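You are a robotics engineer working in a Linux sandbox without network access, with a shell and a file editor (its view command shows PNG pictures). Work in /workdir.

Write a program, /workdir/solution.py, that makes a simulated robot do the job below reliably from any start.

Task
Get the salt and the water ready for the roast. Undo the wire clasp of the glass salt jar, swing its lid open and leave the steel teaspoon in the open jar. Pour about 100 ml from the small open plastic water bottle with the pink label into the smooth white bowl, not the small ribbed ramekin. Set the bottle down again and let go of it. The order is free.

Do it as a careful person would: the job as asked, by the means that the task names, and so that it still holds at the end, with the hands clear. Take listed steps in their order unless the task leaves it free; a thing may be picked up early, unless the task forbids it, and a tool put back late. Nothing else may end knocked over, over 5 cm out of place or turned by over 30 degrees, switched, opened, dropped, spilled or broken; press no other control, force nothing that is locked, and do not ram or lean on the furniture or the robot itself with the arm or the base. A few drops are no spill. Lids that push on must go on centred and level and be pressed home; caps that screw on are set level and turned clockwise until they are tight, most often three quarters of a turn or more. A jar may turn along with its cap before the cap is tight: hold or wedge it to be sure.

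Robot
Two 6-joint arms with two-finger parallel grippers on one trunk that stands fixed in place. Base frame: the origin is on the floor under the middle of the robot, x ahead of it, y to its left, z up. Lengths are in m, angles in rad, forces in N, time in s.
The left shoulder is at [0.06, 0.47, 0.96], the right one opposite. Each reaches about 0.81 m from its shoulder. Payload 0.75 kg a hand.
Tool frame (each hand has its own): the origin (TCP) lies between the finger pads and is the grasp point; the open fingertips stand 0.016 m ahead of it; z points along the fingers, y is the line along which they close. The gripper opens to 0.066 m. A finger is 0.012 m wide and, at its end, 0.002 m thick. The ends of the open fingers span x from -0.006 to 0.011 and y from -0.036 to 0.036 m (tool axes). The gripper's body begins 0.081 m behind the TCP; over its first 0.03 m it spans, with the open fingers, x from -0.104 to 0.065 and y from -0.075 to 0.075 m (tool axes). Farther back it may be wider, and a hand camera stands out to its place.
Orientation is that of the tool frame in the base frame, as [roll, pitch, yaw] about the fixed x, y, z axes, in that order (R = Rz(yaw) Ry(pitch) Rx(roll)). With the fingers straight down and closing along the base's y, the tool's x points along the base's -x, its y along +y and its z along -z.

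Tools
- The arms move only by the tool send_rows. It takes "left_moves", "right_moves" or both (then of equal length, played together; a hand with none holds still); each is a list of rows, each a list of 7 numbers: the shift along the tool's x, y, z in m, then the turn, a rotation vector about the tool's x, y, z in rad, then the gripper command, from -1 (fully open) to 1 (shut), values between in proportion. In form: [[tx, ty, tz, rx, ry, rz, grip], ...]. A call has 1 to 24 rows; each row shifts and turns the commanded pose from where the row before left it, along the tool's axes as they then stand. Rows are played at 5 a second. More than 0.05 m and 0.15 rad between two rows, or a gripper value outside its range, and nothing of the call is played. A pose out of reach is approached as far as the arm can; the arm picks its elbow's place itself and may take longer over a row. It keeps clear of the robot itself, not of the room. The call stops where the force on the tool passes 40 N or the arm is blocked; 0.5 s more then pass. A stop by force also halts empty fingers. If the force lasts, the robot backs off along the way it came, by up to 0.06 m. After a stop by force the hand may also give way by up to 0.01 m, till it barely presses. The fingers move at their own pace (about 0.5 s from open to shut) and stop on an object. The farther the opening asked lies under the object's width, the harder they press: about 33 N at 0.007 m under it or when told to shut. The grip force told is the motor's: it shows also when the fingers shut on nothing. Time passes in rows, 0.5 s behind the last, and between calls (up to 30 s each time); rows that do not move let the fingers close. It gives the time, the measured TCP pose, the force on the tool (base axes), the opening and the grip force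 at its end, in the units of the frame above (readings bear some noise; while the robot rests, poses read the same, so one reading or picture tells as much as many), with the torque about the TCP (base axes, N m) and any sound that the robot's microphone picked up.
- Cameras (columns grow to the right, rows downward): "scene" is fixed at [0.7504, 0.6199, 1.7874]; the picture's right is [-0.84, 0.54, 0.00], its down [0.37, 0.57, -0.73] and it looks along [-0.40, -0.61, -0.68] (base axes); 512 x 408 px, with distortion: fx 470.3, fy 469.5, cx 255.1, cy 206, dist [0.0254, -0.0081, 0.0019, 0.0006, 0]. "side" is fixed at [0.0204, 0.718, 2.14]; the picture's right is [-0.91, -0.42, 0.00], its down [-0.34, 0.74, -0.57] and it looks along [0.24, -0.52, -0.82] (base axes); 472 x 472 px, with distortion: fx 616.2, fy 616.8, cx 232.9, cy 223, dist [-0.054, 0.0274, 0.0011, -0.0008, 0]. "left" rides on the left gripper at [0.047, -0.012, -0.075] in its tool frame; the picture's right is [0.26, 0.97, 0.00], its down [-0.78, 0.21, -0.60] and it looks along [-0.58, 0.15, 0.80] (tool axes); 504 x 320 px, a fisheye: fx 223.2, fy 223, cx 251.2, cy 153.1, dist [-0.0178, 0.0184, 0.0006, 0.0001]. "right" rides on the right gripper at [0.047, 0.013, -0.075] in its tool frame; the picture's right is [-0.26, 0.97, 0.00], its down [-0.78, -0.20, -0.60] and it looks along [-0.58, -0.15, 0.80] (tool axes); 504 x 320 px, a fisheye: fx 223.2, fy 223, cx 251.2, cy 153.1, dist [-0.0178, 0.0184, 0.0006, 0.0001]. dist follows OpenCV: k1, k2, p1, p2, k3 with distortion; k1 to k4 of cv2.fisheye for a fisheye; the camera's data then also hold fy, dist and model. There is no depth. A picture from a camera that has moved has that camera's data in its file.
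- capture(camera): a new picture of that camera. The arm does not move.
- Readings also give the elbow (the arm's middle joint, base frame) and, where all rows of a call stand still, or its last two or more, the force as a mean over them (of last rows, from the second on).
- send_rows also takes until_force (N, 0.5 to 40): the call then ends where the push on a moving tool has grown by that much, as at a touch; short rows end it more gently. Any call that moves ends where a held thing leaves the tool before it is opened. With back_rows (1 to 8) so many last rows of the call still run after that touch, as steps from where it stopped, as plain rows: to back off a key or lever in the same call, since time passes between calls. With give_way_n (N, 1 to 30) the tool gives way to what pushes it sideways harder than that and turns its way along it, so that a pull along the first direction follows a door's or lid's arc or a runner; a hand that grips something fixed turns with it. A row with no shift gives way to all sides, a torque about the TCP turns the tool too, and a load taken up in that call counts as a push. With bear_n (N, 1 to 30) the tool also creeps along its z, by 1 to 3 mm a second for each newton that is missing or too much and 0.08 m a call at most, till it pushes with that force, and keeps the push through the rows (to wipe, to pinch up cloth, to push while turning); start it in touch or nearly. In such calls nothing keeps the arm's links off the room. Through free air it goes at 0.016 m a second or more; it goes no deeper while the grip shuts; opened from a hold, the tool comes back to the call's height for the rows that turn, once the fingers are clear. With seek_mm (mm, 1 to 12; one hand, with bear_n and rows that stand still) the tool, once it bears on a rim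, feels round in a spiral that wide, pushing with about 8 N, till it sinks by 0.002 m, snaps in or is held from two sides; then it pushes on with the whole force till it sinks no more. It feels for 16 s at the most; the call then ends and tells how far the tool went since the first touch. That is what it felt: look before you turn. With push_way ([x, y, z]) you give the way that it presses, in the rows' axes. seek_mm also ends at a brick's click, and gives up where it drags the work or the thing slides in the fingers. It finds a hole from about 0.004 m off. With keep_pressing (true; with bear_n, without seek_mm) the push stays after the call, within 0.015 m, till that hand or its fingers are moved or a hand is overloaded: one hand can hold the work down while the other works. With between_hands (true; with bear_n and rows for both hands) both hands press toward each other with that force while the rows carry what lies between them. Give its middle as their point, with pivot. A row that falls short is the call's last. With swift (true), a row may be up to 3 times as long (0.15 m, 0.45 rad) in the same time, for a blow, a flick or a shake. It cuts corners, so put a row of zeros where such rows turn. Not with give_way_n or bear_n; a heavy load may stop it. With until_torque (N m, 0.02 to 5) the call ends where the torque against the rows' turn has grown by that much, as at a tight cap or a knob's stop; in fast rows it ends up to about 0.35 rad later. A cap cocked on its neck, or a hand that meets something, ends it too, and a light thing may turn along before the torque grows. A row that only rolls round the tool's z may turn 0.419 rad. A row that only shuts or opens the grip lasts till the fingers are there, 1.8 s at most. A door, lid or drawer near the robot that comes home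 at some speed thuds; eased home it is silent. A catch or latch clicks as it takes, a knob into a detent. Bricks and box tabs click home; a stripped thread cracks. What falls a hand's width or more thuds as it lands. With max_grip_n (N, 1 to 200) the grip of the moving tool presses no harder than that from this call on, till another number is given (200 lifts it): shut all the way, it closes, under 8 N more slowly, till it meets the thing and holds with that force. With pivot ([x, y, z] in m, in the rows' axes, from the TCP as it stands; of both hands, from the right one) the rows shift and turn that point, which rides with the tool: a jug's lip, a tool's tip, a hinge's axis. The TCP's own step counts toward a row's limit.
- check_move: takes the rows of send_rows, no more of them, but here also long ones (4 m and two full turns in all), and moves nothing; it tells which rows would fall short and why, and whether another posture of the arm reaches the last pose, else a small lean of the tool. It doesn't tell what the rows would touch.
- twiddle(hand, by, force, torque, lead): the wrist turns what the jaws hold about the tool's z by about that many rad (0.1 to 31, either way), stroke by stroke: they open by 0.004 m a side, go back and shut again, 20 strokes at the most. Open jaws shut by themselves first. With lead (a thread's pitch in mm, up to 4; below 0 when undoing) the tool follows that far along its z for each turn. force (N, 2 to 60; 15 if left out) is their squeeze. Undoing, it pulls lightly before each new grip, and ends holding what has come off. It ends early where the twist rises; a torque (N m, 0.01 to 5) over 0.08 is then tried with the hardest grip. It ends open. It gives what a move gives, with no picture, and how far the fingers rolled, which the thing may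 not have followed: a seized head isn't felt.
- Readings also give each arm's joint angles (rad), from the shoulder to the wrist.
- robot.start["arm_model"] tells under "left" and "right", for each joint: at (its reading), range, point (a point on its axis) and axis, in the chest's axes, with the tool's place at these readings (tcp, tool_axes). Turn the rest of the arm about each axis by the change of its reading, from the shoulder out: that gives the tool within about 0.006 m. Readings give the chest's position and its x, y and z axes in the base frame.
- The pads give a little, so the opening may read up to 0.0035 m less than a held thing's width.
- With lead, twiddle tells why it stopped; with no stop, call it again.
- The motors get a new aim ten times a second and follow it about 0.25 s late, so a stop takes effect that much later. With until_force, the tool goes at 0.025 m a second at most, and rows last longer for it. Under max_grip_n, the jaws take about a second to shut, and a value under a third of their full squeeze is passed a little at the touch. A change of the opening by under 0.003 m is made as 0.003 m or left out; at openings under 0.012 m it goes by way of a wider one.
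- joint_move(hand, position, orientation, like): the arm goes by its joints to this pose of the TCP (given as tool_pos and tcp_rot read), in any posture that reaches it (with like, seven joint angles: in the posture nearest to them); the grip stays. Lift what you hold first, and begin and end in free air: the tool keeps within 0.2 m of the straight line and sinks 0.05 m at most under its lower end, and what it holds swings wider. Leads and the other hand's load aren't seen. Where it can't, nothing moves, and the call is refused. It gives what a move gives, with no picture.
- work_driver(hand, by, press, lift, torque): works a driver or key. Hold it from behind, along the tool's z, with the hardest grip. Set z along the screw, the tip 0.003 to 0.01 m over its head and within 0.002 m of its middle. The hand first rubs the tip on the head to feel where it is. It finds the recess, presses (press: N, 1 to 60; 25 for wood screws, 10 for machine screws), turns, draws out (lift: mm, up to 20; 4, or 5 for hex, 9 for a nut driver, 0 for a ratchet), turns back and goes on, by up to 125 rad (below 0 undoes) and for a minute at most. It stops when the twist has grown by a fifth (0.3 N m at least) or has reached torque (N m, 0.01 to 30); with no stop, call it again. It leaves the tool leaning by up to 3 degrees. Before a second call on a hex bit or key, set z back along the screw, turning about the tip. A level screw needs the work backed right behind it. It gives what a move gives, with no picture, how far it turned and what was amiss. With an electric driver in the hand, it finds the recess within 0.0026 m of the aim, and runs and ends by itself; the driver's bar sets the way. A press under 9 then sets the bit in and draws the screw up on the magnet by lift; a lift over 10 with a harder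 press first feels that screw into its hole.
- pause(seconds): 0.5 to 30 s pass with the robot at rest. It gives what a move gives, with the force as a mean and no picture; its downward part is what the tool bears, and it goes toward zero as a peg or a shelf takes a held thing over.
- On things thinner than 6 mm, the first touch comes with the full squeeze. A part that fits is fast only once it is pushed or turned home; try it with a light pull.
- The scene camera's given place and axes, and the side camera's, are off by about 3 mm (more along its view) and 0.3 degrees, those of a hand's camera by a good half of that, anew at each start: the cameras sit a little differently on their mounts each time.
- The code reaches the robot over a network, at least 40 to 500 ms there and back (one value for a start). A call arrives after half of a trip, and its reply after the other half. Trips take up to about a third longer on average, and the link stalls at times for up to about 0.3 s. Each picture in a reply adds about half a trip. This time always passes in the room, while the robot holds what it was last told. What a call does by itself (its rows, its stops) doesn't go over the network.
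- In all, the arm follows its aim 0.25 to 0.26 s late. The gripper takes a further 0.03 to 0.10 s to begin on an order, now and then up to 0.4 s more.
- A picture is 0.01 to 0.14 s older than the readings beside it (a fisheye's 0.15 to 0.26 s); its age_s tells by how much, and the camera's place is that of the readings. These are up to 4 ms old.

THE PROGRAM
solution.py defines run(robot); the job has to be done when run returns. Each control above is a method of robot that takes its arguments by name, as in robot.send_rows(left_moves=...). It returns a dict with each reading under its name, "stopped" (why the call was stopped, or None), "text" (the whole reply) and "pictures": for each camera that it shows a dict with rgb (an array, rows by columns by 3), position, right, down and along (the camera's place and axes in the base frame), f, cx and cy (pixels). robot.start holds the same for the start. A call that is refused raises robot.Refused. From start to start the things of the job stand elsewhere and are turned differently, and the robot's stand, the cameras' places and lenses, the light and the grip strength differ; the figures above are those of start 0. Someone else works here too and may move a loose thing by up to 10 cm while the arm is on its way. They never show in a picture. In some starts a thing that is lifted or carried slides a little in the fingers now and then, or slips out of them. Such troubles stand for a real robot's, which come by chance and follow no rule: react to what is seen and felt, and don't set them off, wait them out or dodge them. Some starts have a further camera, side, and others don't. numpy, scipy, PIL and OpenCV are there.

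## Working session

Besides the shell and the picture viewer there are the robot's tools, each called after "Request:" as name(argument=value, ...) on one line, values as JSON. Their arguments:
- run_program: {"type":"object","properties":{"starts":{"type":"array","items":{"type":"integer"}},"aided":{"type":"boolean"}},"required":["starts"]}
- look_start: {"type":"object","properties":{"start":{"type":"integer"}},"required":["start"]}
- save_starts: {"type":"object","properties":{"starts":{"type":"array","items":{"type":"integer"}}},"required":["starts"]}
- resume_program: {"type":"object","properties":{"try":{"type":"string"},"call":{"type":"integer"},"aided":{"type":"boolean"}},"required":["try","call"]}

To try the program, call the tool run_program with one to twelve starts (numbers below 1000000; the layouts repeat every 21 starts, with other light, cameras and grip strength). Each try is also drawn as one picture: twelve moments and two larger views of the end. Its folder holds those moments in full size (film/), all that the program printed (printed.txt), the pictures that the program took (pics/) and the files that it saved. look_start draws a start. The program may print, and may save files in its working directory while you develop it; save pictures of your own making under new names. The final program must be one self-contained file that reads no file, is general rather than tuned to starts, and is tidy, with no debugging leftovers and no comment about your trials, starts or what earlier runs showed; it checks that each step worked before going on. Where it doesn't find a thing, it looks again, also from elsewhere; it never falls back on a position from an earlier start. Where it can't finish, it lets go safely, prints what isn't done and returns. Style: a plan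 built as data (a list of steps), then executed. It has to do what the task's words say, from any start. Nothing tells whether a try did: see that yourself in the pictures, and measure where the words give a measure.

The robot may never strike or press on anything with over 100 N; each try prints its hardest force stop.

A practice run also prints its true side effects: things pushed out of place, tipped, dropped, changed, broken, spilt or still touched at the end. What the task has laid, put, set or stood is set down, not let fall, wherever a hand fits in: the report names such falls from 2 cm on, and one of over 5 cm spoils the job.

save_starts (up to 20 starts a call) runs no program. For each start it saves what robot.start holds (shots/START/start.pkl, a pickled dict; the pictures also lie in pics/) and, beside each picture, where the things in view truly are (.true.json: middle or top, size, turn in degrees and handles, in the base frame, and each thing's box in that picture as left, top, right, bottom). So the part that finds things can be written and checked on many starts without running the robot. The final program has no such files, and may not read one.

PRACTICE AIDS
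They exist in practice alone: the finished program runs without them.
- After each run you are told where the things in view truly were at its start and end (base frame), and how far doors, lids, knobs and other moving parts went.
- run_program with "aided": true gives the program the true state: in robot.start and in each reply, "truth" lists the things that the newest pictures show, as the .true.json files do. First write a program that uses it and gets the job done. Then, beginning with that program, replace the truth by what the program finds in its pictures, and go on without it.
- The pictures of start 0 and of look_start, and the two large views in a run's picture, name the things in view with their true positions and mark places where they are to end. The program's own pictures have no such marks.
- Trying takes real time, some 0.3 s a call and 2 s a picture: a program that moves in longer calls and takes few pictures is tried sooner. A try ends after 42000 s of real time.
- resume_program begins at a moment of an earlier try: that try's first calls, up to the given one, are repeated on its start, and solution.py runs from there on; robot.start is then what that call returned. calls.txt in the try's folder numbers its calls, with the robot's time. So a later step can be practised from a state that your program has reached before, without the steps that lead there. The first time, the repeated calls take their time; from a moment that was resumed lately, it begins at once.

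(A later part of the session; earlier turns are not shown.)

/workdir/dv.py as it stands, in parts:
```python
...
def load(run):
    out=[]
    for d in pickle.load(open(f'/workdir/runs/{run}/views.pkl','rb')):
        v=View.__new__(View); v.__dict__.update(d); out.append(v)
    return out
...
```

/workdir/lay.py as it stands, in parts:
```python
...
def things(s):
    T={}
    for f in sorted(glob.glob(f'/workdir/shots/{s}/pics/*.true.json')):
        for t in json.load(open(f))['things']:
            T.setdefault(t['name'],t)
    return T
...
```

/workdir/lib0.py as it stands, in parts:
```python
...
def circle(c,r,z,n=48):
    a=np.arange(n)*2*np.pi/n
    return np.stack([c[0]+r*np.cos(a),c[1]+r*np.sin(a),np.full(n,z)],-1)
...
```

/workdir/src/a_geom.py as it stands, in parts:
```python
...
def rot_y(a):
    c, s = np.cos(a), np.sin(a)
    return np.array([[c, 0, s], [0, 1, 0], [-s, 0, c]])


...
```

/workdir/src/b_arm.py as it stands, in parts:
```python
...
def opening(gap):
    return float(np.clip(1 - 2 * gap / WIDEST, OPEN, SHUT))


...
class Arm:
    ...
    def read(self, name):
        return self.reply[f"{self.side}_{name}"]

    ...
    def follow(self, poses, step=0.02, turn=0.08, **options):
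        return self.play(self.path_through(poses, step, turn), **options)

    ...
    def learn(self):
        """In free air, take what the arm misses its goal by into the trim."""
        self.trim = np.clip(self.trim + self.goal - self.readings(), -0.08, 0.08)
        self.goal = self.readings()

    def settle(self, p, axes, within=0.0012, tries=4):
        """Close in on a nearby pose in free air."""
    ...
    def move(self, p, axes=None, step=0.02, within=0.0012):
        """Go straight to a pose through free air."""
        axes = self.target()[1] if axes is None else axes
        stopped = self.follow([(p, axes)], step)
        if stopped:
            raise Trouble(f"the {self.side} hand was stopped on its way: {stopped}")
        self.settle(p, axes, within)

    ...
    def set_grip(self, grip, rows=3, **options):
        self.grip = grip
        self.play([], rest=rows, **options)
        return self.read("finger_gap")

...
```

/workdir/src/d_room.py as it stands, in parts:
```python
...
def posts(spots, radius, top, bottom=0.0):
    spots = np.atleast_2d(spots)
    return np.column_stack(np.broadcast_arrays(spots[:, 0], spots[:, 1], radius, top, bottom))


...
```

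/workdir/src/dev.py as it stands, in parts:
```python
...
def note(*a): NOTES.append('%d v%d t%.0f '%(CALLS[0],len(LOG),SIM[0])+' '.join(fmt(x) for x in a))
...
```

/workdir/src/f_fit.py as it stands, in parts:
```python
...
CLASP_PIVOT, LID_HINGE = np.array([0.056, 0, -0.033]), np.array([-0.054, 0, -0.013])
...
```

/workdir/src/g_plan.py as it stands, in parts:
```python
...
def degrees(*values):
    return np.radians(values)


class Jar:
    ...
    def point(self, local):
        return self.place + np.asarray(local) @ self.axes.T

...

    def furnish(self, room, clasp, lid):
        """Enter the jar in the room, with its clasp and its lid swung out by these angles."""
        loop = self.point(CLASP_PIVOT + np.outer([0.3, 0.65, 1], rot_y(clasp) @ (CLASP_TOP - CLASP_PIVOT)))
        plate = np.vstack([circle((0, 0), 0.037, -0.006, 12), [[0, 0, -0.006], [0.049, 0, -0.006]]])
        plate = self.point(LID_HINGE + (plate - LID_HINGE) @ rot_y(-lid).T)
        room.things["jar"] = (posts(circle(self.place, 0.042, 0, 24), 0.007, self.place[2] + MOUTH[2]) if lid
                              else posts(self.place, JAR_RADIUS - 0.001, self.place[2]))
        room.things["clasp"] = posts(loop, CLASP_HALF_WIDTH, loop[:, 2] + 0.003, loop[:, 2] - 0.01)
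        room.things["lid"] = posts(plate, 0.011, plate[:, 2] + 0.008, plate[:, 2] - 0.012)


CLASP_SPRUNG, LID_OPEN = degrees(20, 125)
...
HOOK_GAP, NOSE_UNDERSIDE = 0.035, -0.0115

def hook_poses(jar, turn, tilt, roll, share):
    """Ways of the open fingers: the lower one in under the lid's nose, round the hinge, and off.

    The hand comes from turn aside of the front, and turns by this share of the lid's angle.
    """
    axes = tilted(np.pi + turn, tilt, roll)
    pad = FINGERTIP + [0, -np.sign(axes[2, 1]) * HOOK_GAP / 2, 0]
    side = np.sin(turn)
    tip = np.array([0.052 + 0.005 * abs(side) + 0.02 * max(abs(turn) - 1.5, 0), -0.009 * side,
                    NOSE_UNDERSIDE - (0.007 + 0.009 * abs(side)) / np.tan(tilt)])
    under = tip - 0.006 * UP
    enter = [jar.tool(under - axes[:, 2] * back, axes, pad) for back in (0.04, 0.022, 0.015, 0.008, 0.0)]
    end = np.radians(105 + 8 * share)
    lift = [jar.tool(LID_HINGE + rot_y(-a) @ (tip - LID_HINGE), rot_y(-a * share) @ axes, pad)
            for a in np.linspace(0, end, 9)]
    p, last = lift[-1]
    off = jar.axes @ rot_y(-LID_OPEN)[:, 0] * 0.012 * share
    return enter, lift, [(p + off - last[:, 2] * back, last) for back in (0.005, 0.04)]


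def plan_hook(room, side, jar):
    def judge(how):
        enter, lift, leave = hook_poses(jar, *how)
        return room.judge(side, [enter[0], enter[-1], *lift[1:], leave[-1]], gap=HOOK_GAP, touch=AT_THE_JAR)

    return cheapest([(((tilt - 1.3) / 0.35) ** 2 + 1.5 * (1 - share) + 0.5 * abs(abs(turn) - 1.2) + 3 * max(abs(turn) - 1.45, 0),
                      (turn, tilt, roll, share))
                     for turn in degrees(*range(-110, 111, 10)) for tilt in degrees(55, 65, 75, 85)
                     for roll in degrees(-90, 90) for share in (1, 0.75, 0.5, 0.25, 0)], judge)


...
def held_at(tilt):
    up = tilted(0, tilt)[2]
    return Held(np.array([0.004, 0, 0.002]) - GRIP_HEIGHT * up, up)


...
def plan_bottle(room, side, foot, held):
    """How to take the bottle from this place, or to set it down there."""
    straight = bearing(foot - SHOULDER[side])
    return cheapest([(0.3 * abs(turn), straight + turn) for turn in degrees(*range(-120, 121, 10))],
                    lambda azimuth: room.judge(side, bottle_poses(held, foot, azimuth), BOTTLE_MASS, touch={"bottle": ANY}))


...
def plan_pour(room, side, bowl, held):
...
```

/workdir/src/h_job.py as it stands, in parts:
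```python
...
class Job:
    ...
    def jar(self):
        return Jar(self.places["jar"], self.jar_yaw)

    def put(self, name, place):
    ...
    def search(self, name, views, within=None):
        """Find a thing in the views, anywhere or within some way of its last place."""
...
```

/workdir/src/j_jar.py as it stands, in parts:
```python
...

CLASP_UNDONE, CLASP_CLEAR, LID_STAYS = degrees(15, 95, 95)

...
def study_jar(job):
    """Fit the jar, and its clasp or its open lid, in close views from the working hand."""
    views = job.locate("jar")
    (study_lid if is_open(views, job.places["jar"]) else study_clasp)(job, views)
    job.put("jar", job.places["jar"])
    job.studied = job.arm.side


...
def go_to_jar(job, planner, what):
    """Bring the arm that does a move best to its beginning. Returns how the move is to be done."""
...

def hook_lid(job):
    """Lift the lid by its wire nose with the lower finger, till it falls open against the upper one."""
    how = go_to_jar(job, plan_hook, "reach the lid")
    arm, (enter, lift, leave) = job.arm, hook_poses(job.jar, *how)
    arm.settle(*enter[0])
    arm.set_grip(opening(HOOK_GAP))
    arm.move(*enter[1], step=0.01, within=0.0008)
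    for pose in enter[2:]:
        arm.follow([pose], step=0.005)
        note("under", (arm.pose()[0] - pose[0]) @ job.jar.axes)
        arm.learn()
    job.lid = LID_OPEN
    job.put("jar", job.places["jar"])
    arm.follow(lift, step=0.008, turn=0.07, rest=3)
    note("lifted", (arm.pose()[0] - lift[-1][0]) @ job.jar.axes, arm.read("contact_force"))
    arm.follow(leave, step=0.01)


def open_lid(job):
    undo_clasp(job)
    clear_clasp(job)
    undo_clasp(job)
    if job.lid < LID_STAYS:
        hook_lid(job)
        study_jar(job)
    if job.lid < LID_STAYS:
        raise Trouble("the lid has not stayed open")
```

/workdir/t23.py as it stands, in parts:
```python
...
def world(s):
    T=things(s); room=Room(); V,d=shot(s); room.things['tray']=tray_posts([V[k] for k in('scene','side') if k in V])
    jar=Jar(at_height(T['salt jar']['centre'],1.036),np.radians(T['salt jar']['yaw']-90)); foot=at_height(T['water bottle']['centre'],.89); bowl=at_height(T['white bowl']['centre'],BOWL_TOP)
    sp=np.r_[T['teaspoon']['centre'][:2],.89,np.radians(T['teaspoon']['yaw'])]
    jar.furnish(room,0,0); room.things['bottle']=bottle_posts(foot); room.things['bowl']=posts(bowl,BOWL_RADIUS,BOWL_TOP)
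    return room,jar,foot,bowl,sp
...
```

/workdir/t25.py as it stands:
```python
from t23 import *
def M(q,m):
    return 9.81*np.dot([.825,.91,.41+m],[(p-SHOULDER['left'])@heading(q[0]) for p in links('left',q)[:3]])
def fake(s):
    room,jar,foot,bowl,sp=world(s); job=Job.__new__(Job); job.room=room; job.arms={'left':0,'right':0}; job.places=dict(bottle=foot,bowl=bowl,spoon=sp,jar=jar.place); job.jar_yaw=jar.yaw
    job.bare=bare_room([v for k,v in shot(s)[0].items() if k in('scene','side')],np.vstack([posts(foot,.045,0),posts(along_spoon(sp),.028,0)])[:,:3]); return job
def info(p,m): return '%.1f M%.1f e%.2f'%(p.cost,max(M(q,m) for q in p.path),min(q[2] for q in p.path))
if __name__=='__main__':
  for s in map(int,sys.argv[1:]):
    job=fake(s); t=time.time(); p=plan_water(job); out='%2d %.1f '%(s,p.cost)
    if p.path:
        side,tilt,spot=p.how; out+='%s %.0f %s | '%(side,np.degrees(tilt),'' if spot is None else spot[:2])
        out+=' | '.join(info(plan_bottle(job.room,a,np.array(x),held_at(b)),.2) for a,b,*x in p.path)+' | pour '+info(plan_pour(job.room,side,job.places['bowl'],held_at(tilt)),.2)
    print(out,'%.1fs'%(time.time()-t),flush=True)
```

```bash
cd /workdir && python3 - <<'E'
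def sub(f,a,b):
    s=open(f).read(); assert s.count(a)==1,(f,a,s.count(a)); open(f,'w').write(s.replace(a,b))
g='src/g_plan.py'
sub(g,'''    def furnish(self, room, clasp, lid):''','''    def lid_posts(self, angle):
        plate = np.vstack([circle((0, 0), 0.037, -0.006, 12), [[0, 0, -0.006], [0.049, 0, -0.006]]])
        plate = self.point(LID_HINGE + (plate - LID_HINGE) @ rot_y(-angle).T)
        return posts(plate, 0.011, plate[:, 2] + 0.008, plate[:, 2] - 0.012)

    def furnish(self, room, clasp, lid):''')
sub(g,'''        plate = np.vstack([circle((0, 0), 0.037, -0.006, 12), [[0, 0, -0.006], [0.049, 0, -0.006]]])
        plate = self.point(LID_HINGE + (plate - LID_HINGE) @ rot_y(-lid).T)
''','')
sub(g,'''        room.things["lid"] = posts(plate, 0.011, plate[:, 2] + 0.008, plate[:, 2] - 0.012)''','''        room.things["lid"] = self.lid_posts(lid)''')
sub(g,'''def hook_poses(jar, turn, tilt, roll, share):
    """Ways of the open fingers:''','''def hook_poses(jar, gap, turn, tilt, roll, share):
    """Ways of the fingers:''')
sub(g,'-np.sign(axes[2, 1]) * HOOK_GAP / 2','-np.sign(axes[2, 1]) * gap / 2')
sub(g,'def plan_hook(room, side, jar):','def plan_hook(room, side, jar, gap):')
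sub(g,'leave[-1]], gap=HOOK_GAP,','leave[-1]], gap=gap,')
sub(g,'                      (turn, tilt, roll, share))','                      (gap, turn, tilt, roll, share))')
j='src/j_jar.py'
sub(j,'CLASP_UNDONE, CLASP_CLEAR, LID_STAYS = degrees(15, 95, 95)','CLASP_UNDONE, CLASP_CLEAR, LID_POISED, LID_STAYS = degrees(15, 95, 82, 100)')
sub(j,'''    job.put("jar", job.places["jar"])
    job.studied = job.arm.side''','''    job.put("jar", job.places["jar"])
    job.room.things.pop("poised lid", None)
    job.studied = job.arm.side''')
s=open(j).read(); a=s.index('def hook_lid'); b=s.index('def open_lid')
s=s[:a]+'''def hook_lid(job):
    """Lift the lid by its wire nose with the lower finger, till it falls open against the upper one.

    A lid that stands half open is pushed on with the fingers shut.
    """
    gap = 0.0 if job.lid else HOOK_GAP
    how = go_to_jar(job, functools.partial(plan_hook, gap=gap), "reach the lid")
    arm, (enter, lift, leave) = job.arm, hook_poses(job.jar, *how)
    arm.settle(*enter[0])
    arm.set_grip(opening(gap))
    arm.move(*enter[1], step=0.01, within=0.0008)
    for pose in enter[2:]:
        arm.follow([pose], step=0.005)
        note("under", (arm.pose()[0] - pose[0]) @ job.jar.axes)
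        arm.learn()
    job.lid = LID_OPEN
    job.put("jar", job.places["jar"])
    job.room.things["poised lid"] = job.jar.lid_posts(LID_POISED)
    for pose in lift:
        arm.follow([pose], step=0.008, turn=0.07)
        note("lifted", (arm.pose()[0] - pose[0]) @ job.jar.axes)
        arm.learn()
    arm.follow(leave, step=0.01)


'''+s[b:]
open(j,'w').write(s)
E
grep -n -B1 -A12 '^def fit_spoon' src/f_fit.py; grep -n -A3 '^def opening' src/b_arm.py; sed -n 1,58p src/f_fit.py
```

```text
166-
167:def fit_spoon(views, start, reach=0.024):
168-    rough, _ = climb(lambda g: spoon_score(views, g, 0.0025), start, [reach, reach, 0, 0.15], (13, 13, 1, 7), 1)
169-    rough, _ = climb(lambda g: spoon_score(views, g, 0.0015), rough, [0.005, 0.005, 0.006, 0.05], 5, 2)
170-    return climb(lambda g: spoon_score(views, g, 0.0008), rough, [0.002, 0.002, 0.002, 0.02], 5, 3)
171-
172-
173-def leaning_spoon(views, place):
174-    """How clearly a spoon's handle shows that leans from the salt over the rim of the jar at this place."""
175-    def score(g):
176-        rim = place + MOUTH + 0.037 * heading(g[:, 0])
177-        way = place + np.insert(g[:, 1:], 2, -0.12, 1) - rim
178-        line, edges = np.linspace(rim - 0.15 * way, rim + 0.45 * way, 16, axis=-2), []
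179-        for view, side in itertools.product(views, (1, -1)):
14:def opening(gap):
15-    return float(np.clip(1 - 2 * gap / WIDEST, OPEN, SHUT))
16-
17-
# ---------------------------------------------------------------- fitting outlines in close views

def shown(view, pixels):
    return pick(view.free, pixels) > 0.9


def rise(view, image, high, low, half):
    """How much higher the image is at the points high than at their partners low, from -1 to 1."""
    a, b = view.project(high), view.project(low)
    step = pick(image, a) - pick(image, b)
    return step / (np.abs(step) + half) * (shown(view, a) & shown(view, b))


def change(view, one, other):
    """How much the colour differs between the points and their partners, from 0 to 1."""
    a, b = view.project(one), view.project(other)
    step = np.sqrt(sum((pick(c, a) - pick(c, b)) ** 2 for c in view.colours))
    return step / (step + 0.4) * (shown(view, a) & shown(view, b))


def streak(view, starts, ends, apart):
    """How well thin things show along these lines, against what lies so far apart on both sides."""
    line = np.linspace(starts, ends, 12, axis=-2)
    aside = apart * unit(np.cross((ends - starts)[..., None, :], view.p - line))
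    return (np.minimum(change(view, line, line + aside), change(view, line, line - aside))
            - change(view, line + aside, line - aside) / 2).mean(-1)


def fit(score, start, reach):
    """Climb with wide pairs of points first, then with close ones."""
    rough, _ = climb(lambda g: score(g, 0.002), start, reach, 9, 2)
    return climb(lambda g: score(g, 0.0008), rough, np.array(reach) / 8, 5, 4)


# The jar: its place is the middle of the pale ring on the shut lid.

def ring_score(views, centres, apart, radii=LID_RING, turn=np.eye(3)):
    """How well pale rings between these radii, turned so from level, show round the centres."""
    pale, dark = (centres[:, None] + np.vstack([circle((0, 0), radii[0] + s, 0), circle((0, 0), radii[1] - s, 0)])
                  @ np.swapaxes(turn, -1, -2) for s in (apart, -apart))
    return np.mean([rise(v, v.shade, pale, dark, 0.15).mean(1) for v in views], 0)


def rim_score(views, centres, apart):
    """The open jar is known by the thin dark line of its rim."""
    return -ring_score(views, centres + MOUTH, apart, RIM)


def fit_shut_jar(views, start, reach):
    return fit(functools.partial(ring_score, views), start, [reach, reach, reach * 2 / 3])


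def fit_open_jar(views, start, reach):
    rough, _ = climb(lambda g: rim_score(views, g, 0.0015), start, [reach, reach, reach / 2], (17, 17, 5), 1)
    return climb(lambda g: rim_score(views, g, 0.001), rough, [0.003, 0.003, 0.006], 5, 4)


def fit_jar(views, start, reach=0.024):
```

```bash
cd /workdir && awk '/STEP undo/{f=1} f' runs/033_start103/notes.txt | grep -v 'touch down\|locate' | cut -c1-115 | head -75; awk '/STEP pour/{f=1} /STEP set/{f=0} f' runs/033_start59/notes.txt | grep -v 'locate' | cut -c1-130 | head -60
```

```text
168 v52 t207 STEP undo the clasp
203 v60 t241 clasp [357.5 -0.3724] 0.428
203 v60 t241 arms {left:(inf None) right:(11.722 (0.524 0.873 -1.571))}
216 v62 t261 jar at hand [0.6081 -0.0954 1.038] 0.568 [-0.0002 0.0005 0.0005]
223 v62 t271 wedged 0.000 [-0.0005 -0.0012 0.0091] 0.000
229 v62 t278 wedged -0.002 [-0.0024 -0.0022 0.0042] 0.000
235 v62 t286 wedged 0.002 [-0.0027 -0.0013 0.0102] 0.000
241 v62 t294 wedged 0.000 [-0.003 -0.0013 0.0024] 0.000
242 v62 t295 spread 10.100 0.100 [-0.0036 -0.0009 0.0046]
243 v62 t296 spread 17.800 0.000 [-0.0037 -0.0003 0.0035]
244 v62 t298 spread 25.900 0.100 [-0.0028 -0.0005 0.0036]
245 v62 t299 spread 33.900 0.000 [-0.0021 -0.001 0.004]
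247 v62 t302    truth jar [0.607 -0.095 0.954 85 0]
293 v70 t360 clasp [-3.876 -1.676] 0.441
293 v70 t360 TROUBLE the clasp is still shut
295 v70 t363 STEP undo the clasp
328 v78 t401 clasp [-5.251 0] 0.402
328 v78 t401 arms {left:(inf None) right:(11.374 (0.524 0.873 -1.571))}
339 v80 t411 jar at hand [0.6085 -0.0955 1.038] 0.578 [0.0001 0.0004 0.0007]
344 v80 t419 wedged 0.000 [-0.0014 -0.0021 0.0133] 0.000
350 v80 t426 wedged -0.002 [-0.0015 0.0014 0.0017] 0.000
351 v80 t428 spread 9.500 0.100 [-0.0045 0.0046 0.0031]
352 v80 t430    truth clasp [5.2]
352 v80 t430 spread 18.500 0.100 [-0.0007 0.0008 0.0017]
353 v80 t431 spread 26.200 0.000 [-0.0008 0.001 0.0014]
354 v80 t432 spread 34.300 0.100 [-0.0008 0.0008 0.0022]
356 v80 t436    truth jar [0.607 -0.1 0.954 81 0]
393 v88 t478 clasp [-8.918 4.097] 0.396
393 v88 t478 TROUBLE the clasp is still shut
395 v88 t482 STEP undo the clasp
430 v96 t518 clasp [352.4 5.028] 0.478
430 v96 t518 arms {left:(inf None) right:(10.959 (0.524 0.785 -1.571))}
438 v98 t526 jar at hand [0.6073 -0.1033 1.036] 0.591 [-0.0016 -0.0008 -0.0025]
445 v98 t536 wedged 0.000 [-0.0005 -0.0017 0.0042] 0.000
446 v98 t537    truth jar [0.606 -0.102 0.954 77 0]
451 v98 t543 wedged -0.002 [-0.0012 -0.0012 0.0126] 0.000
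457 v98 t551 wedged 0.002 [-0.001 -0.0016 0.0076] 0.000
463 v98 t558 wedged 0.000 [0.0003 -0.0006 0.0012] 0.000
464 v98 t560    truth clasp [9.2]
464 v98 t560 spread 9.800 0.000 [-0.0017 0.0007 0.0023]
465 v98 t561    truth clasp [27]
465 v98 t561 spread 17.800 0.000 [-0.0012 0.0008 0.002]
466 v98 t563    truth jar [0.604 -0.103 0.954 76 0]
466 v98 t563 spread 25.900 0.100 [-0.0012 -0 0.0016]
467 v98 t564 spread 33.900 0.000 [-0.0011 -0.0004 0.0013]
469 v98 t567    truth jar [0.604 -0.105 0.954 73 0]
471 v99 t569 MOVED jar [0.606 -0.084] [0.604 -0.1] 0.219 0.565 0.713
503 v106 t604 clasp [344 26.44] 0.599
503 v106 t604 STEP swing the lid open
503 v106 t604 arms {left:(inf None) right:(4.356 (0.120 0.349 1.047 3.142 1.047))}
503 v106 t604 arms {left:(inf None) right:(4.356 (0.120 0.349 1.047 3.142 1.047))}
507 v108 t610 jar at hand [0.6056 -0.1065 1.039] 0.250
514 v108 t620    truth jar [0.609 -0.112 0.957 80 4]
514 v108 t620 swept [-0.0073 0.0066 0.0207]
515 v108 t622    truth clasp [33.5]
515 v108 t622    truth jar [0.607 -0.112 0.954 77 0]
549 v116 t656 clasp [346.9 30.91] 0.617
549 v116 t656 arms {left:(inf None) right:(6.698 (-1.920 0.960 1.571 0.250))}
559 v117 t668    truth clasp [42.5]
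561 v117 t670    truth clasp [44.7]
561 v117 t670 under [-0.0021 -0.001 -0.0005]
562 v117 t671    truth clasp [59.1]
562 v117 t671 under [0.0006 0.0002 0.0003]
563 v117 t672    truth clasp [69.2]
563 v117 t672 under [0.0011 -0.0018 0.0016]
564 v117 t677    truth lid [53.4]
565 v117 t681    truth lid [125]
565 v117 t681 lifted [0.0013 0.0038 -0.0092] (19.200 11.300 5.200)
585 v123 t698 lid [-13.99 126.8] 0.271
585 v123 t698 STEP leave the teaspoon in the jar
585 v123 t698 spoon plan right None None
600 v127 t732 pinch 2.528 [40 0 0] -0.031
607 v128 t751 spoon at hand [0.4063 -0.0115 0.8898 1.636] 0.457 [-0.002 -0.0043 0.002 0.005]
616 v128 t762 down [0.0008 -0.0003 0.0001] (-2.700 -4.100 7.500)
617 v128 t764 gap 7.000
62 v21 t51 STEP pour 100 ml of water into the white bowl
63 v22 t51 water plan left 1.222 None
99 v29 t104 bottle at hand 0 [0.4869 0.3139 0.8914] 0.562
104 v30 t110 bottle at hand 1 [0.4883 0.3145 0.8945] 0.421
106 v30 t114    truth bottle [0.487 0.317 0.973 179 0]
106 v30 t114 gap 0.050 14.900
109 v31 t117 held [0.0712 0.0003 0.0269] [-0.9368 0.0125 -0.3495] 0.548
111 v32 t120 held [0.0712 0.0031 0.0305] [-0.924 -0.0125 -0.3821] 0.553
112 v33 t120 pour 0.419 (4.189 0.873 0.015 0) 1.070
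118 v35 t127 held [0.0762 0.0008 0.0248] [-0.9453 0.0075 -0.3261] 0.525
120 v36 t130 held [0.0762 -0.0001 0.0316] [-0.9122 0.0174 -0.4094] 0.558
122 v37 t132 held [0.0756 -0.0001 0.0324] [-0.9016 0.0175 -0.4321] 0.548
124 v38 t135 held [0.0677 0.0012 0.0435] [-0.8277 0.0074 -0.5612] 0.592
124 v38 t135 water 180.000 0.124 (184.000 185.000 179.000 180.000 178.000 178.000 182.000 178.000)
128 v39 t149 tipped [88.82 88.76]
131 v40 t153 held [0.0676 0.0009 0.044] [-0.8319 0.0148 -0.5548] 0.591
133 v41 t156 held [0.0677 0.0014 0.0438] [-0.8235 0.005 -0.5673] 0.581
135 v42 t158 held [0.0687 0.0011 0.0427] [-0.8263 0.01 -0.5631] 0.586
137 v43 t161 held [0.068 0.0018 0.0437] [-0.8292 0.0025 -0.559] 0.610
137 v43 t161 water 139.000 0.117 (111.000 140.000 137.000 141.000 137.000 151.000 138.000 144.000)
141 v44 t176 tipped [87.88 88.01]
144 v45 t180 held [0.0691 0.0017 0.0468] [-0.8435 0.04 -0.5356] 0.549
146 v46 t182 held [0.0674 0.0039 0.0499] [-0.8436 0.0375 -0.5356] 0.558
148 v47 t185 held [0.0677 0.0034 0.0493] [-0.8462 0.04 -0.5314] 0.566
150 v48 t188 held [0.0681 0.0036 0.0487] [-0.849 0.035 -0.5272] 0.490
150 v48 t188 water 99.000 0.006 (145.000 98.000 85.000 123.000 92.000 115.000 99.000 128.000)
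152 v49 t191 held [0.0662 0.0048 0.0518] [-0.8422 0.04 -0.5377] 0.498
154 v50 t193 held [0.0675 0.0035 0.0496] [-0.8449 0.04 -0.5334] 0.564
156 v51 t196 held [0.0773 -0.0035 0.0413] [-0.8616 0.0698 -0.5027] 0.427
158 v52 t199 held [0.0794 -0.0002 0.0383] [-0.8685 0.0225 -0.4952] 0.458
158 v52 t199 water 114.000 0.027 (145.000 98.000 85.000 123.000 92.000 115.000 99.000 128.000 114.000 135.000 117.000 145.000 110.
160 v53 t202 held [0.0646 0.0006 0.0501] [-0.7556 0.0172 -0.6548] 0.469
162 v54 t204 held [0.0658 -0.0007 0.0489] [-0.7619 0.0275 -0.6471] 0.498
164 v55 t207 held [0.0654 -0.0004 0.0495] [-0.7555 0.02 -0.6548] 0.492
166 v56 t210 held [0.0651 -0.0004 0.0498] [-0.7555 0.02 -0.6548] 0.503
166 v56 t210 water 113.000 0.058 (145.000 98.000 85.000 123.000 92.000 115.000 99.000 128.000 114.000 135.000 117.000 145.000 110.
170 v57 t223 tipped [86.36 86.14]
173 v58 t227 held [0.0651 -0.0003 0.0498] [-0.7555 0.0225 -0.6548] 0.504
175 v59 t230 held [0.065 -0.0004 0.0496] [-0.7555 0.025 -0.6547] 0.509
177 v60 t233 held [0.0656 -0.0006 0.0492] [-0.7587 0.0275 -0.6509] 0.495
179 v61 t235 held [0.0649 -0.0005 0.0498] [-0.7523 0.02 -0.6586] 0.496
179 v61 t235 water 110.000 0.111 (110.000 103.000 112.000 111.000 108.000 112.000 109.000 115.000)
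183 v62 t249 tipped [88.93 88.89]
186 v63 t253 held [0.079 -0.0029 0.0396] [-0.8709 0.0465 -0.4893] 0.423
188 v64 t256 held [0.0855 0.002 0.0362] [-0.8814 -0.0025 -0.4723] 0.343
190 v65 t259 held [0.0824 0.0019 0.0398] [-0.8593 -0.0025 -0.5114] 0.355
192 v66 t262 held [0.0812 0.0018 0.0419] [-0.8542 -0.005 -0.52] 0.367
192 v66 t262 water 118.000 0.082 (118.000 103.000 118.000 109.000 118.000 114.000 118.000 115.000)
194 v67 t265 TROUBLE the bottle has slid in the fingers
195 v67 t267 STEP pour 100 ml of water into the white bowl
201 v69 t272 held [0.0857 -0.0012 0.0395] [-0.9005 0.0721 -0.4289] 0.371
204 v70 t275 held [0.0907 0.0009 0.0295] [-0.9026 0.02 -0.43] 0.366
207 v70 t281    truth bottle [0.51 0.291 0.971 171 0]
210 v71 t284 stood [0.5051 0.2912 0.8917] [0.4883 0.3145 0.8945] 0.324
211 v72 t284 water plan left 1.326 None
247 v79 t323 bottle at hand 0 [0.5201 0.2862 0.8899] 0.455
251 v80 t327 bottle at hand 1 [0.5141 0.2903 0.8894] 0.381
256 v80 t334    truth bottle [0.511 0.295 0.972 172 0]
256 v80 t334 gap 0.049 15.800
259 v81 t337 held [0.0735 0.001 0.0116] [-0.983 0.01 -0.1836] 0.590
```

```bash
cd /workdir && sed -n '/^# The bottle/,$p' src/f_fit.py; awk '/STEP pour/{n++} /STEP set/{n=0} n>=2' runs/033_start59/notes.txt | grep -v 'locate' | cut -c1-130 | tail -n +11 | head -40
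```

```text
# The bottle: its place is the middle of its foot.

LABEL_RADIUS, LABEL_FOOT, BODY_RADIUS, NECK_RING = 0.029, 0.085, 0.028, (0.0143, 0.1465)


def bottle_score(view, feet, axes, apart, from_below):
    """How well bottles with these feet and axes match the label, the sides and the ring on the neck."""
    feet, axes = feet[:, None], np.broadcast_to(axes, feet.shape)[:, None]
    toward = view.p - feet
    toward = toward - (toward * axes).sum(-1, keepdims=True) * axes
    limb = np.arccos(np.minimum(LABEL_RADIUS / np.linalg.norm(toward, axis=-1, keepdims=True), 0.9))
    toward = unit(toward)
    aside = np.cross(axes, toward)

    def wall(angle, radius, height):
        return feet + height * axes + radius * (np.cos(angle) * toward + np.sin(angle) * aside)

    arc = limb * np.linspace(-0.85, 0.85, 16)[:, None]
    hem = rise(view, view.pink, wall(arc, LABEL_RADIUS, LABEL_FOOT + apart),
               wall(arc, LABEL_RADIUS, LABEL_FOOT - apart), 0.2).mean(1)
    sides = limb * np.tile([-1, 1], 8)[:, None]
    total = hem
    for radius, low, high in ((LABEL_RADIUS, 0.087, 0.109), (BODY_RADIUS, 0.015, 0.08)):
        heights = np.linspace(low, high, 16)[:, None]
        total = total + change(view, wall(sides, radius - apart, heights), wall(sides, radius + apart, heights)).mean(1)
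    radius, height = NECK_RING
    if from_below:
        far_hem = change(view, *(wall(np.pi + 1.3 * arc, LABEL_RADIUS, LABEL_FOOT + s * apart) for s in (-1.5, 1.5)))
        collar = change(view, *(wall(1.3 * arc, radius + 0.0012 + s * apart, height + s * apart) for s in (-1, 1)))
        return (total + far_hem.mean(1) + collar.mean(1)) / 5
    around = np.linspace(0, 2 * np.pi, 16, endpoint=False)[:, None]
    collar = [rise(view, view.shade, wall(around, radius, height), wall(around, radius + s, height), 0.15) for s in (-0.004, 0.004)]
    return (total + np.mean(collar, (0, 2))) / 4


def fit_bottle(views, start, reach=0.032):
    from_below = views[0].p[2] < start[2] + LABEL_FOOT
    return fit(lambda g, apart: np.mean([bottle_score(v, g, UP, apart, from_below) for v in views], 0),
               start, [reach, reach, reach / 2])


GRIP_HEIGHT = 0.07
Held = collections.namedtuple("Held", "foot axis")  # the bottle in tool axes


def fit_held(view, held):
    """How the bottle sits in the hand, sought near how it sat before."""
    p, axes = view.tool
    ahead, aside = np.cross([0, 1, 0], held.axis), np.array([0, 1, 0])

    def bottles(g):
        axis = unit(held.axis + g[:, 3:] @ [ahead, aside])
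        return held.foot + GRIP_HEIGHT * (held.axis - axis) + g[:, :3] @ [held.axis, aside, ahead], axis

    def score(g, apart):
        foot, axis = bottles(g)
        return bottle_score(view, p + foot @ axes.T, axis @ axes.T, apart, True) - g**2 @ [0, 0, 150, 0.5, 4]

    best, _ = climb(lambda g: score(g, 0.0015), [-0.012, 0, 0, 0, 0], [0.027, 0, 0.012, 0.24, 0], (19, 1, 9, 7, 1), 1)
    best, value = climb(lambda g: score(g, 0.0006), best, [0.003, 0.003, 0.003, 0.08, 0.04], 5, 4)
    return Held(*(part[0] for part in bottles(best[None]))), value


# The water: its surface is level, and the bottle's inside has this radius at these heights.

INSIDE = np.array([[0.001, 0.024], [0.005, 0.0273], [0.108, 0.0278], [0.113, 0.027], [0.122, 0.0235],
                   [0.137, 0.016], [0.147, 0.0113], [0.163, 0.0113]])
MOUTH_Z, MOUTH_RADIUS = INSIDE[-1]


def water_below(level, tilt):
    """The millilitres that lie below this level over the middle of the foot, in a bottle so tilted."""
    z = np.linspace(INSIDE[0, 0], MOUTH_Z, 163)
    r = np.interp(z, *INSIDE.T)
    wet = np.clip((np.asarray(level)[..., None] - z * np.cos(tilt)) / (r * np.sin(tilt) + 1e-4), -1, 1)
    return (r * r * (np.arccos(-wet) + wet * np.sqrt(1 - wet * wet))).sum(-1) * (z[1] - z[0]) * 1e6


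def water_kept(tilt):
    """The millilitres that stay in the bottle at this tilt."""
    return water_below(MOUTH_Z * np.cos(tilt) - MOUTH_RADIUS * np.sin(tilt), tilt)


def tilt_keeping(volume):
    tilts = np.radians(np.arange(100.0, 50.0, -1))
    return np.interp(volume, [water_kept(tilt) for tilt in tilts], tilts)


VOLUMES = np.arange(10.0, 291.0)


def water_line(view, held, far):
    """For each volume, how sharp an edge shows where its surface meets the near or far wall, and how much is seen."""
    p, axes = view.tool
    foot, axis = p + axes @ held.foot, axes @ held.axis
    eye = view.p - foot
    toward = eye - axis * (eye @ axis)
    limb, aside = np.arccos(BODY_RADIUS / np.linalg.norm(toward)), np.cross(axis, unit(toward))
    arc = np.linspace(-0.8, 0.8, 40)[:, None] * (np.pi - limb if far else limb) + np.pi * far
    wall = INSIDE[1, 1] * (np.cos(arc) * unit(toward) + np.sin(arc) * aside)
    inside = np.maximum(-2 * (wall * (toward - wall)).sum(1) / ((toward - wall) ** 2).sum(1), 0)
    levels = np.linspace(-0.03, 0.17, 201)
    levels = np.interp(VOLUMES, water_below(levels, np.arccos(axis[2])), levels)[:, None]
    edges = []
    for lean in np.linspace(-0.05, 0.05, 9):
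        z = (levels + lean * wall @ aside - wall[:, 2]) / axis[2]
        pixels = [view.project(foot + wall + (z + up / axis[2])[..., None] * axis)
                  for up in np.linspace(-0.0018, 0.0018, 4) * (1 + 0.6 * far)]
        seen = (z > 0.012) & (z + inside * (eye @ axis - z) < LABEL_FOOT - 0.003) & shown(view, pixels[0])
        if far:
            seen &= (levels < eye[2] - 0.004) & (z < LABEL_FOOT + 0.02)
        below, step, above = np.linalg.norm(np.diff([[pick(c, u) for c in view.colours] for u in pixels], axis=0), axis=1)
        beside = (below + above) / 2
        edges.append(((step - beside) / (step + beside + 0.08) * seen).mean(1))
    return np.max(edges, 0), seen.mean(1)


def water_volume(lines, least, most):
    """The volume that the lines of several views agree on, and by how much it beats any other."""
    edge, seen = np.sum([(ndimage.maximum_filter1d(edge, 7), seen) for edge, seen in lines], 0)
    scores = np.where((VOLUMES >= least) & (VOLUMES <= most), ndimage.uniform_filter1d(edge / (seen + 0.4), 7), 0)
    volume = VOLUMES[scores.argmax()]
    return volume, scores.max() - scores[np.abs(VOLUMES - volume) > 12].max()


259 v81 t337 held [0.0735 0.001 0.0116] [-0.983 0.01 -0.1836] 0.590
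261 v82 t340 held [0.0733 0.001 0.0117] [-0.983 0.01 -0.1836] 0.595
262 v83 t340 pour 0.366 (5.934 -1.222 0.015 0) 0.896
272 v85 t351 held [0.0749 0.0013 0.0107] [-0.983 0 -0.1836] 0.516
274 v86 t354 held [0.0742 0.0036 0.0109] [-0.9828 -0.0225 -0.1835] 0.513
276 v87 t357 held [0.0752 0.0022 0.0096] [-0.9839 -0.01 -0.1787] 0.500
278 v88 t360 held [0.0748 0.002 0.0098] [-0.9848 -0.005 -0.1737] 0.481
278 v88 t360 water 102.000 0.078 (132.000 54.000 100.000 103.000 101.000 104.000 182.000 106.000)
282 v89 t372 tipped [88.82 89.04]
285 v90 t376 held [0.0752 0.0016 0.0104] [-0.9825 -0.005 -0.186] 0.487
287 v91 t379 held [0.0749 0.0019 0.01] [-0.9843 -0.0075 -0.1762] 0.490
289 v92 t381 held [0.0744 0.003 0.0105] [-0.9834 -0.015 -0.1811] 0.510
291 v93 t384 held [0.0747 0.0016 0.0109] [-0.9825 -0.0025 -0.186] 0.523
291 v93 t384 water 98.000 0.079 (98.000 102.000 97.000 100.000 97.000 108.000 96.000 100.000)
295 v94 t399 tipped [90.33 90.4]
298 v95 t403 held [0.075 0.0018 0.0103] [-0.983 -0.005 -0.1836] 0.493
300 v96 t406 held [0.0751 0.0019 0.0101] [-0.983 -0.0075 -0.1836] 0.495
302 v97 t408 held [0.0743 0.0009 0.0111] [-0.983 0.005 -0.1836] 0.504
304 v98 t411 held [0.0743 0.0021 0.0109] [-0.983 -0.005 -0.1836] 0.512
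304 v98 t411 water 91.000 0.118 (90.000 95.000 89.000 92.000 88.000 87.000 103.000 87.000)
308 v99 t425 tipped [91.29 91.03]
311 v100 t430 held [0.0751 0.0016 0.0106] [-0.9821 -0.005 -0.1885] 0.499
313 v101 t432 held [0.0747 0.0023 0.0106] [-0.983 -0.01 -0.1836] 0.491
315 v102 t435 held [0.0745 0.0027 0.0107] [-0.9829 -0.0125 -0.1835] 0.506
317 v103 t438 held [0.0751 0.0014 0.0105] [-0.983 0 -0.1836] 0.517
317 v103 t438 water 86.000 0.060 (79.000 88.000 73.000 88.000 75.000 86.000 84.000 84.000)
319 v104 t441 held [0.0743 0.0017 0.0114] [-0.9821 -0.0025 -0.1885] 0.516
321 v105 t444 held [0.0745 0.002 0.0106] [-0.983 -0.0075 -0.1836] 0.488
323 v106 t446 held [0.0744 0.0013 0.0108] [-0.983 0 -0.1836] 0.485
325 v107 t449 held [0.0747 0.001 0.0107] [-0.983 0.0025 -0.1836] 0.491
325 v107 t449 water 86.000 0.099 (79.000 88.000 73.000 88.000 75.000 86.000 84.000 84.000 82.000 83.000 91.000 85.000 83.000 85.00
326 v107 t454 POURED 180.000 86.000 94.000
```

```bash
cd /workdir && cat > t70.py <<'E'
import glob,re,sys,math,pickle
import numpy as np
for f in sorted(sum((glob.glob(f'runs/{r}_start*/notes.txt') for r in sys.argv[1:]),[])):
    out=f[5:-10]; H=[]; F=pickle.load(open(f[:-9]+'forces.pkl','rb')); c0=None
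    def flush(c1):
        global out,H
        if H:
            a=np.array(H); g=[x[4] for x in F if c0<x[5]<=c1]
            out+=' N %.0f..%.0f ang %.0f>%.0f(%.0f..%.0f) h %.0f>%.0f sc %.2f'%(min(g),max(g),a[0,0],a[-1,0],a[:,0].min(),a[:,0].max(),a[0,1],a[-1,1],a[:,2].min())
        H=[]
    for l in open(f):
        m=re.search(r' gap (0\.0\d+) ([\d.]+)',l)
        if m: flush(c1 if c0 else 0); c0=int(l.split()[0]); out+=' | %s'%m[2][:4]
        m=re.search(r' held \[(.*)\] \[(.*)\] (.*)',l)
        if m:
            ft,ax=(np.array(x.split(),float) for x in m.groups()[:2]); c1=int(l.split()[0]); H.append((math.degrees(math.atan2(-ax[2],-ax[0])),-1000*ft@ax,float(m[3])))
        m=re.search(r' pour [\d.]+ \(\S+ (\S+)',l)
        if m: out+=' spin%.0f'%(57.3*float(m[1]))
        m=re.search(r' water ([\d]+)\.',l)
        if m: out+=' '+m[1]
    flush(c1); print(out)
E
python3 t70.py 021 022 023 028 032 033 2>&1 | cut -c1-250
```

```text
Traceback (most recent call last):
  File "/workdir/t70.py", line 21, in <module>
    flush(c1); print(out)
          ^^
NameError: name 'c1' is not defined. Did you mean: 'c0'?
```

```bash
cd /workdir && sed -i 's/c0=None/c0=None; c1=0/' t70.py; python3 t70.py 020 021 022 023 028 032 033 2>&1 | cut -c1-250
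```

```text
020_start0 | 15.7 spin70 183 100 86 N 15..16 ang 19>19(19..22) h 75>75 sc 0.49
020_start1 | 15.8 N 15..17 ang 21>21(21..21) h 83>82 sc 0.56 | 15.6 spin-50 spin-50 spin-50 spin-50 N 13..17 ang 16>20(16..20) h 75>67 sc 0.59
020_start10 | 15.2 spin50 165 95 64 N 14..16 ang 15>13(12..15) h 76>77 sc 0.52
020_start16 | 15.5 spin-50 172 93 72 N 14..16 ang 16>12(12..16) h 72>76 sc 0.51
020_start5 | 16.1 spin-70 184 87 88 88 N 15..16 ang 20>18(18..21) h 75>77 sc 0.54
020_start7 | 15.4 spin50 168 99 69 N 15..16 ang 19>19(19..21) h 76>76 sc 0.55
021_start1
022_start1
023_start1
028_start43 | 15.7 N 15..17 ang 21>22(19..22) h 81>80 sc 0.52 | 17.8 spin-70 190 109 91 N 17..18 ang 15>12(12..15) h 70>71 sc 0.48
028_start44 | 15.3 N 15..16 ang 21>21(21..21) h 80>80 sc 0.51 | 16.3 spin-50 210 127 110 N 15..16 ang 15>14(13..16) h 73>76 sc 0.51
028_start46 | 15.9 spin70 185 107 85 N 15..17 ang 21>18(17..21) h 72>74 sc 0.53
028_start53 | 15.6 N 16..16 ang 22>22(22..22) h 73>73 sc 0.55 | 15.8 spin70 219 133 113 N 15..16 ang 21>19(18..22) h 76>78 sc 0.54
028_start55 | 13.6 N 13..18 ang 19>22(19..22) h 75>76 sc 0.56 | 14.2 spin70 159 97 64 N 14..18 ang 17>19(17..21) h 75>87 sc 0.53
028_start60 | 14.5 N 14..14 ang 18>18(18..18) h 77>76 sc 0.56 | 13.0 spin70 160 80 64 N 13..15 ang 19>19(18..19) h 70>71 sc 0.52
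032_start124 | 16.0 spin70 184 104 87 N 16..17 ang 19>19(17..21) h 73>73 sc 0.52
032_start42 | 13.4 spin-70 181 112 85 N 13..14 ang 12>15(12..15) h 71>73 sc 0.46
032_start45 | 15.4 spin50 188 99 87 N 15..16 ang 19>24(18..24) h 75>85 sc 0.52
032_start47 | 16.5 spin70 173 100 69 N 16..17 ang 21>18(17..21) h 74>75 sc 0.51
032_start48 | 15.3 spin70 206 119 104 N 14..16 ang 20>18(17..20) h 81>83 sc 0.45
032_start49 | 15.6 spin50 164 104 68 N 15..16 ang 18>19(18..20) h 76>77 sc 0.52
032_start50 | 14.7 spin70 189 113 87 N 14..15 ang 15>12(12..15) h 71>72 sc 0.50
032_start51 | 16.5 spin50 177 101 75 N 15..18 ang 19>19(18..21) h 76>77 sc 0.50
033_start103 | 14.6 spin-70 154 67 49 N 13..16 ang 18>18(18..18) h 76>76 sc 0.54
033_start52 | 14.7 spin50 157 87 59 60 N 14..16 ang 12>19(12..21) h 78>81 sc 0.47
033_start54 | 15.7 spin70 168 82 66 N 15..17 ang 18>18(17..19) h 73>74 sc 0.50
033_start56 | 13.5 spin50 212 127 103 N 13..15 ang 20>18(18..21) h 78>79 sc 0.54
033_start57 | 14.0 spin-70 168 93 73 N 13..15 ang 14>12(11..14) h 73>73 sc 0.48
033_start58 | 15.9 spin-50 181 109 81 N 15..17 ang 13>20(11..21) h 77>84 sc 0.52
033_start59 | 14.9 spin50 180 139 99 114 113 110 118 N 15..16 ang 20>25(19..41) h 76>95 sc 0.34 | 15.8 spin-70 102 98 91 86 86 N 15..16 ang 11>11(10..11) h 74>75 sc 0.48
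033_start62 | 15.8 spin-70 186 122 92 N 15..16 ang 12>15(12..15) h 76>82 sc 0.53
```

```bash
cd /workdir && sed -n '/^def pour_pose/,/^SPOON_GAP/p' src/g_plan.py; sed -n 1,30p src/d_room.py; sed -n '/^def strain/,/^class Room/p' src/d_room.py | head -40; cat > t71.py <<'E'
from t25 import *
for s in(17,0,16):
    room,jar,foot,bowl,sp=world(s); side='right' if s==16 else 'left'
    print(s,' '.join('%d:%.1f/%.1f'%(t,plan_bottle(room,side,foot,held_at(np.radians(t))).cost,plan_pour(room,side,bowl,held_at(np.radians(t))).cost) for t in(40,48,56,64,76,80,84,88,92,96)))
E
timeout 500 python3 t71.py | cut -c1-200
```

```text
def pour_pose(held, bowl, how, tilt):
    """The bottle tilted toward the bowl, its mouth short of the middle and its side just over the rim."""
    azimuth, spin, short, lift = how
    axes = rot_z(azimuth) @ rot_y(tilt) @ rot_z(spin)
    middle = bowl - heading(azimuth) * (MOUTH_Z - GRIP_HEIGHT + short) + (0.044 + lift + 0.045 * np.cos(tilt) ** 2) * UP
    return holding(held, middle - GRIP_HEIGHT * axes[:, 2], axes)


def plan_pour(room, side, bowl, held):
    def judge(how):
        poses = [pour_pose(held, bowl, how, tilt) for tilt in np.linspace(0, STEEPEST_POUR, 7)]
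        return room.judge(side, poses, BOTTLE_MASS * 0.6, gap=0.056, load=bottle_balls(held),
                          touch={"bowl": 0.008, "bottle": ANY})

    return cheapest([(0.6 * (np.pi / 2 - abs(spin)) + 40 * (short - 0.015) + 40 * lift, (azimuth, spin, short, lift))
                     for azimuth in degrees(*range(0, 360, 10)) for spin in degrees(-90, -70, -50, 50, 70, 90)
                     for short in (0.015, 0.03) for lift in (0, 0.015, 0.035)], judge)


SPOON_GAP, LET_GO_GAP = 0.023, 0.016
# ---------------------------------------------------------------- keeping clear of things

# Balls (x, y, z, radius) in tool axes that cover the hand, and spots on one finger from its pad outward.
HAND_BALLS = np.array([[-0.082, 0, -0.105, 0.03], [-0.045, 0, -0.118, 0.022], [0.047, 0, -0.082, 0.024],
                       [0.012, 0.058, -0.085, 0.026], [0.012, -0.058, -0.085, 0.026],
                       [0.012, 0.025, -0.09, 0.03], [0.012, -0.025, -0.09, 0.03],
                       [0, 0, -0.12, 0.034], [0, 0, -0.16, 0.034], [0, 0, -0.2, 0.042]])
FINGER_BALLS = np.array([[x, y, 0.016 - d, 0] for d in (0, 0.008, 0.018, 0.03, 0.045, 0.065)
                         for x, y in ((-0.001 - 0.36 * d, 0), (0.0095 + 0.19 * d, 0),
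                                      (-0.001 - 0.15 * d, 0.002 + 0.36 * d), (0.0095 + 0.19 * d, 0.002 + 0.36 * d))])
FINGERTIP = np.array([0.004, 0.0, 0.016])
EYE = np.array([0.0474, 0.0, -0.0757])
BETWEEN_FINGERS, PAST_FINGERTIPS = 0.72, 0.17  # angles to the fingers at which the camera sees freely
NO_BALLS, NO_POSTS = np.zeros((0, 4)), np.zeros((0, 5))
BACK_ROW = 0.79  # tall things stand beyond this x
ANY = -1.0  # for a thing that the fingers are meant to meet
PARKED = np.array([0.0, -0.75, 1.75, 0.0, 1.75, 0.0])


def posts(spots, radius, top, bottom=0.0):
    spots = np.atleast_2d(spots)
    return np.column_stack(np.broadcast_arrays(spots[:, 0], spots[:, 1], radius, top, bottom))


def placed(balls, p, axes):
    """Balls given in tool axes, at one or many tool poses."""
    centres = p[..., None, :] + balls[:, :3] @ np.swapaxes(axes, -1, -2)
    return np.concatenate([centres, np.broadcast_to(balls[:, 3:], (*centres.shape[:-1], 1))], -1)


def strain(path, mass):
    """How awkward a way of the arm is: near a straight wrist or elbow, the ends of its joints or of its strength."""
    q = np.array(path)
    wrist, elbow = np.abs(q[:, 4]).min(), q[:, 2].min()
    ends = np.minimum(q - JOINT_LOW, JOINT_HIGH - q)[:, [0, 1, 3, 4, 5]].min()
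    if wrist < 0.2 or elbow < 0.42 or q[:, 2].max() > 2.75 or ends < 0.06 or np.ptp(np.sign(q[:, 4])):
        return np.inf
    return (2 * max(0.4 - wrist, 0) + 1.5 * max(1.0 - elbow, 0) + 15 * max(0.75 - elbow, 0) ** 2
            + 2 * max(0.2 - ends, 0) + burden(q[q[:, 2].argmin()], mass))


def stops_between(side, start, goal, scattered):
    """Postures that a way from start to goal might lead through, with so many more scattered round each end."""
    stops, chance = [PARKED], np.random.default_rng(0)
    for end in (start, goal):
        p, axes = forward(side, end)
        home = unit((SHOULDER[side] - p) * [1, 1, 0])
        for up, back in itertools.product((0.05, 0.12, 0.22), (0.0, 0.08, 0.18)):
            stops += postures(side, p + up * UP + back * home, axes, 0.05)
        stops += [end - [0, by, 0, 0, 0, 0] for by in (0.15, 0.45)]
        stops += list(end + chance.normal([0, -0.2, 0.1, 0, 0, 0], [0.25, 0.2, 0.2, 0.3, 0.3, 0.2], (scattered, 6)))
    for midway, by in itertools.product(np.linspace(start, goal, 5)[1:-1], (0.1, 0.25, 0.5)):
        stops.append(midway - [0, by, 0, 0, 0, 0])
    return np.clip(stops, JOINT_LOW + [0.05, 0.05, 0.4, 0.05, 0.05, 0.05], JOINT_HIGH - 0.05)


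def shortest_way(lengths, free):
    """The stops after stop 0 on the way to stop 1, over legs that are free, or None."""
    while True:
        total, onward = dijkstra(lengths, indices=1, return_predecessors=True)
        if np.isinf(total[0]):
            return None
        way = [0]
        while way[-1] != 1:
            way.append(onward[way[-1]])
        blocked = next((leg for leg in zip(way, way[1:]) if not free(*sorted(leg))), None)
        if blocked is None:
            return way[1:]
        lengths[blocked] = lengths[blocked[::-1]] = 0

17 40:0.7/2.3 48:0.7/1.2 56:0.6/0.5 64:0.3/0.5 76:0.0/0.5 80:0.3/0.5 84:0.6/0.4 88:inf/0.4 92:inf/0.4 96:inf/0.3
0 40:0.7/inf 48:0.7/inf 56:0.6/inf 64:0.3/inf 76:0.0/inf 80:0.4/inf 84:0.8/inf 88:inf/inf 92:inf/inf 96:inf/inf
16 40:inf/2.4 48:inf/1.7 56:4.1/1.0 64:2.6/0.6 76:1.5/0.8 80:1.7/1.0 84:1.8/1.0 88:inf/0.7 92:inf/0.5 96:inf/0.4
```

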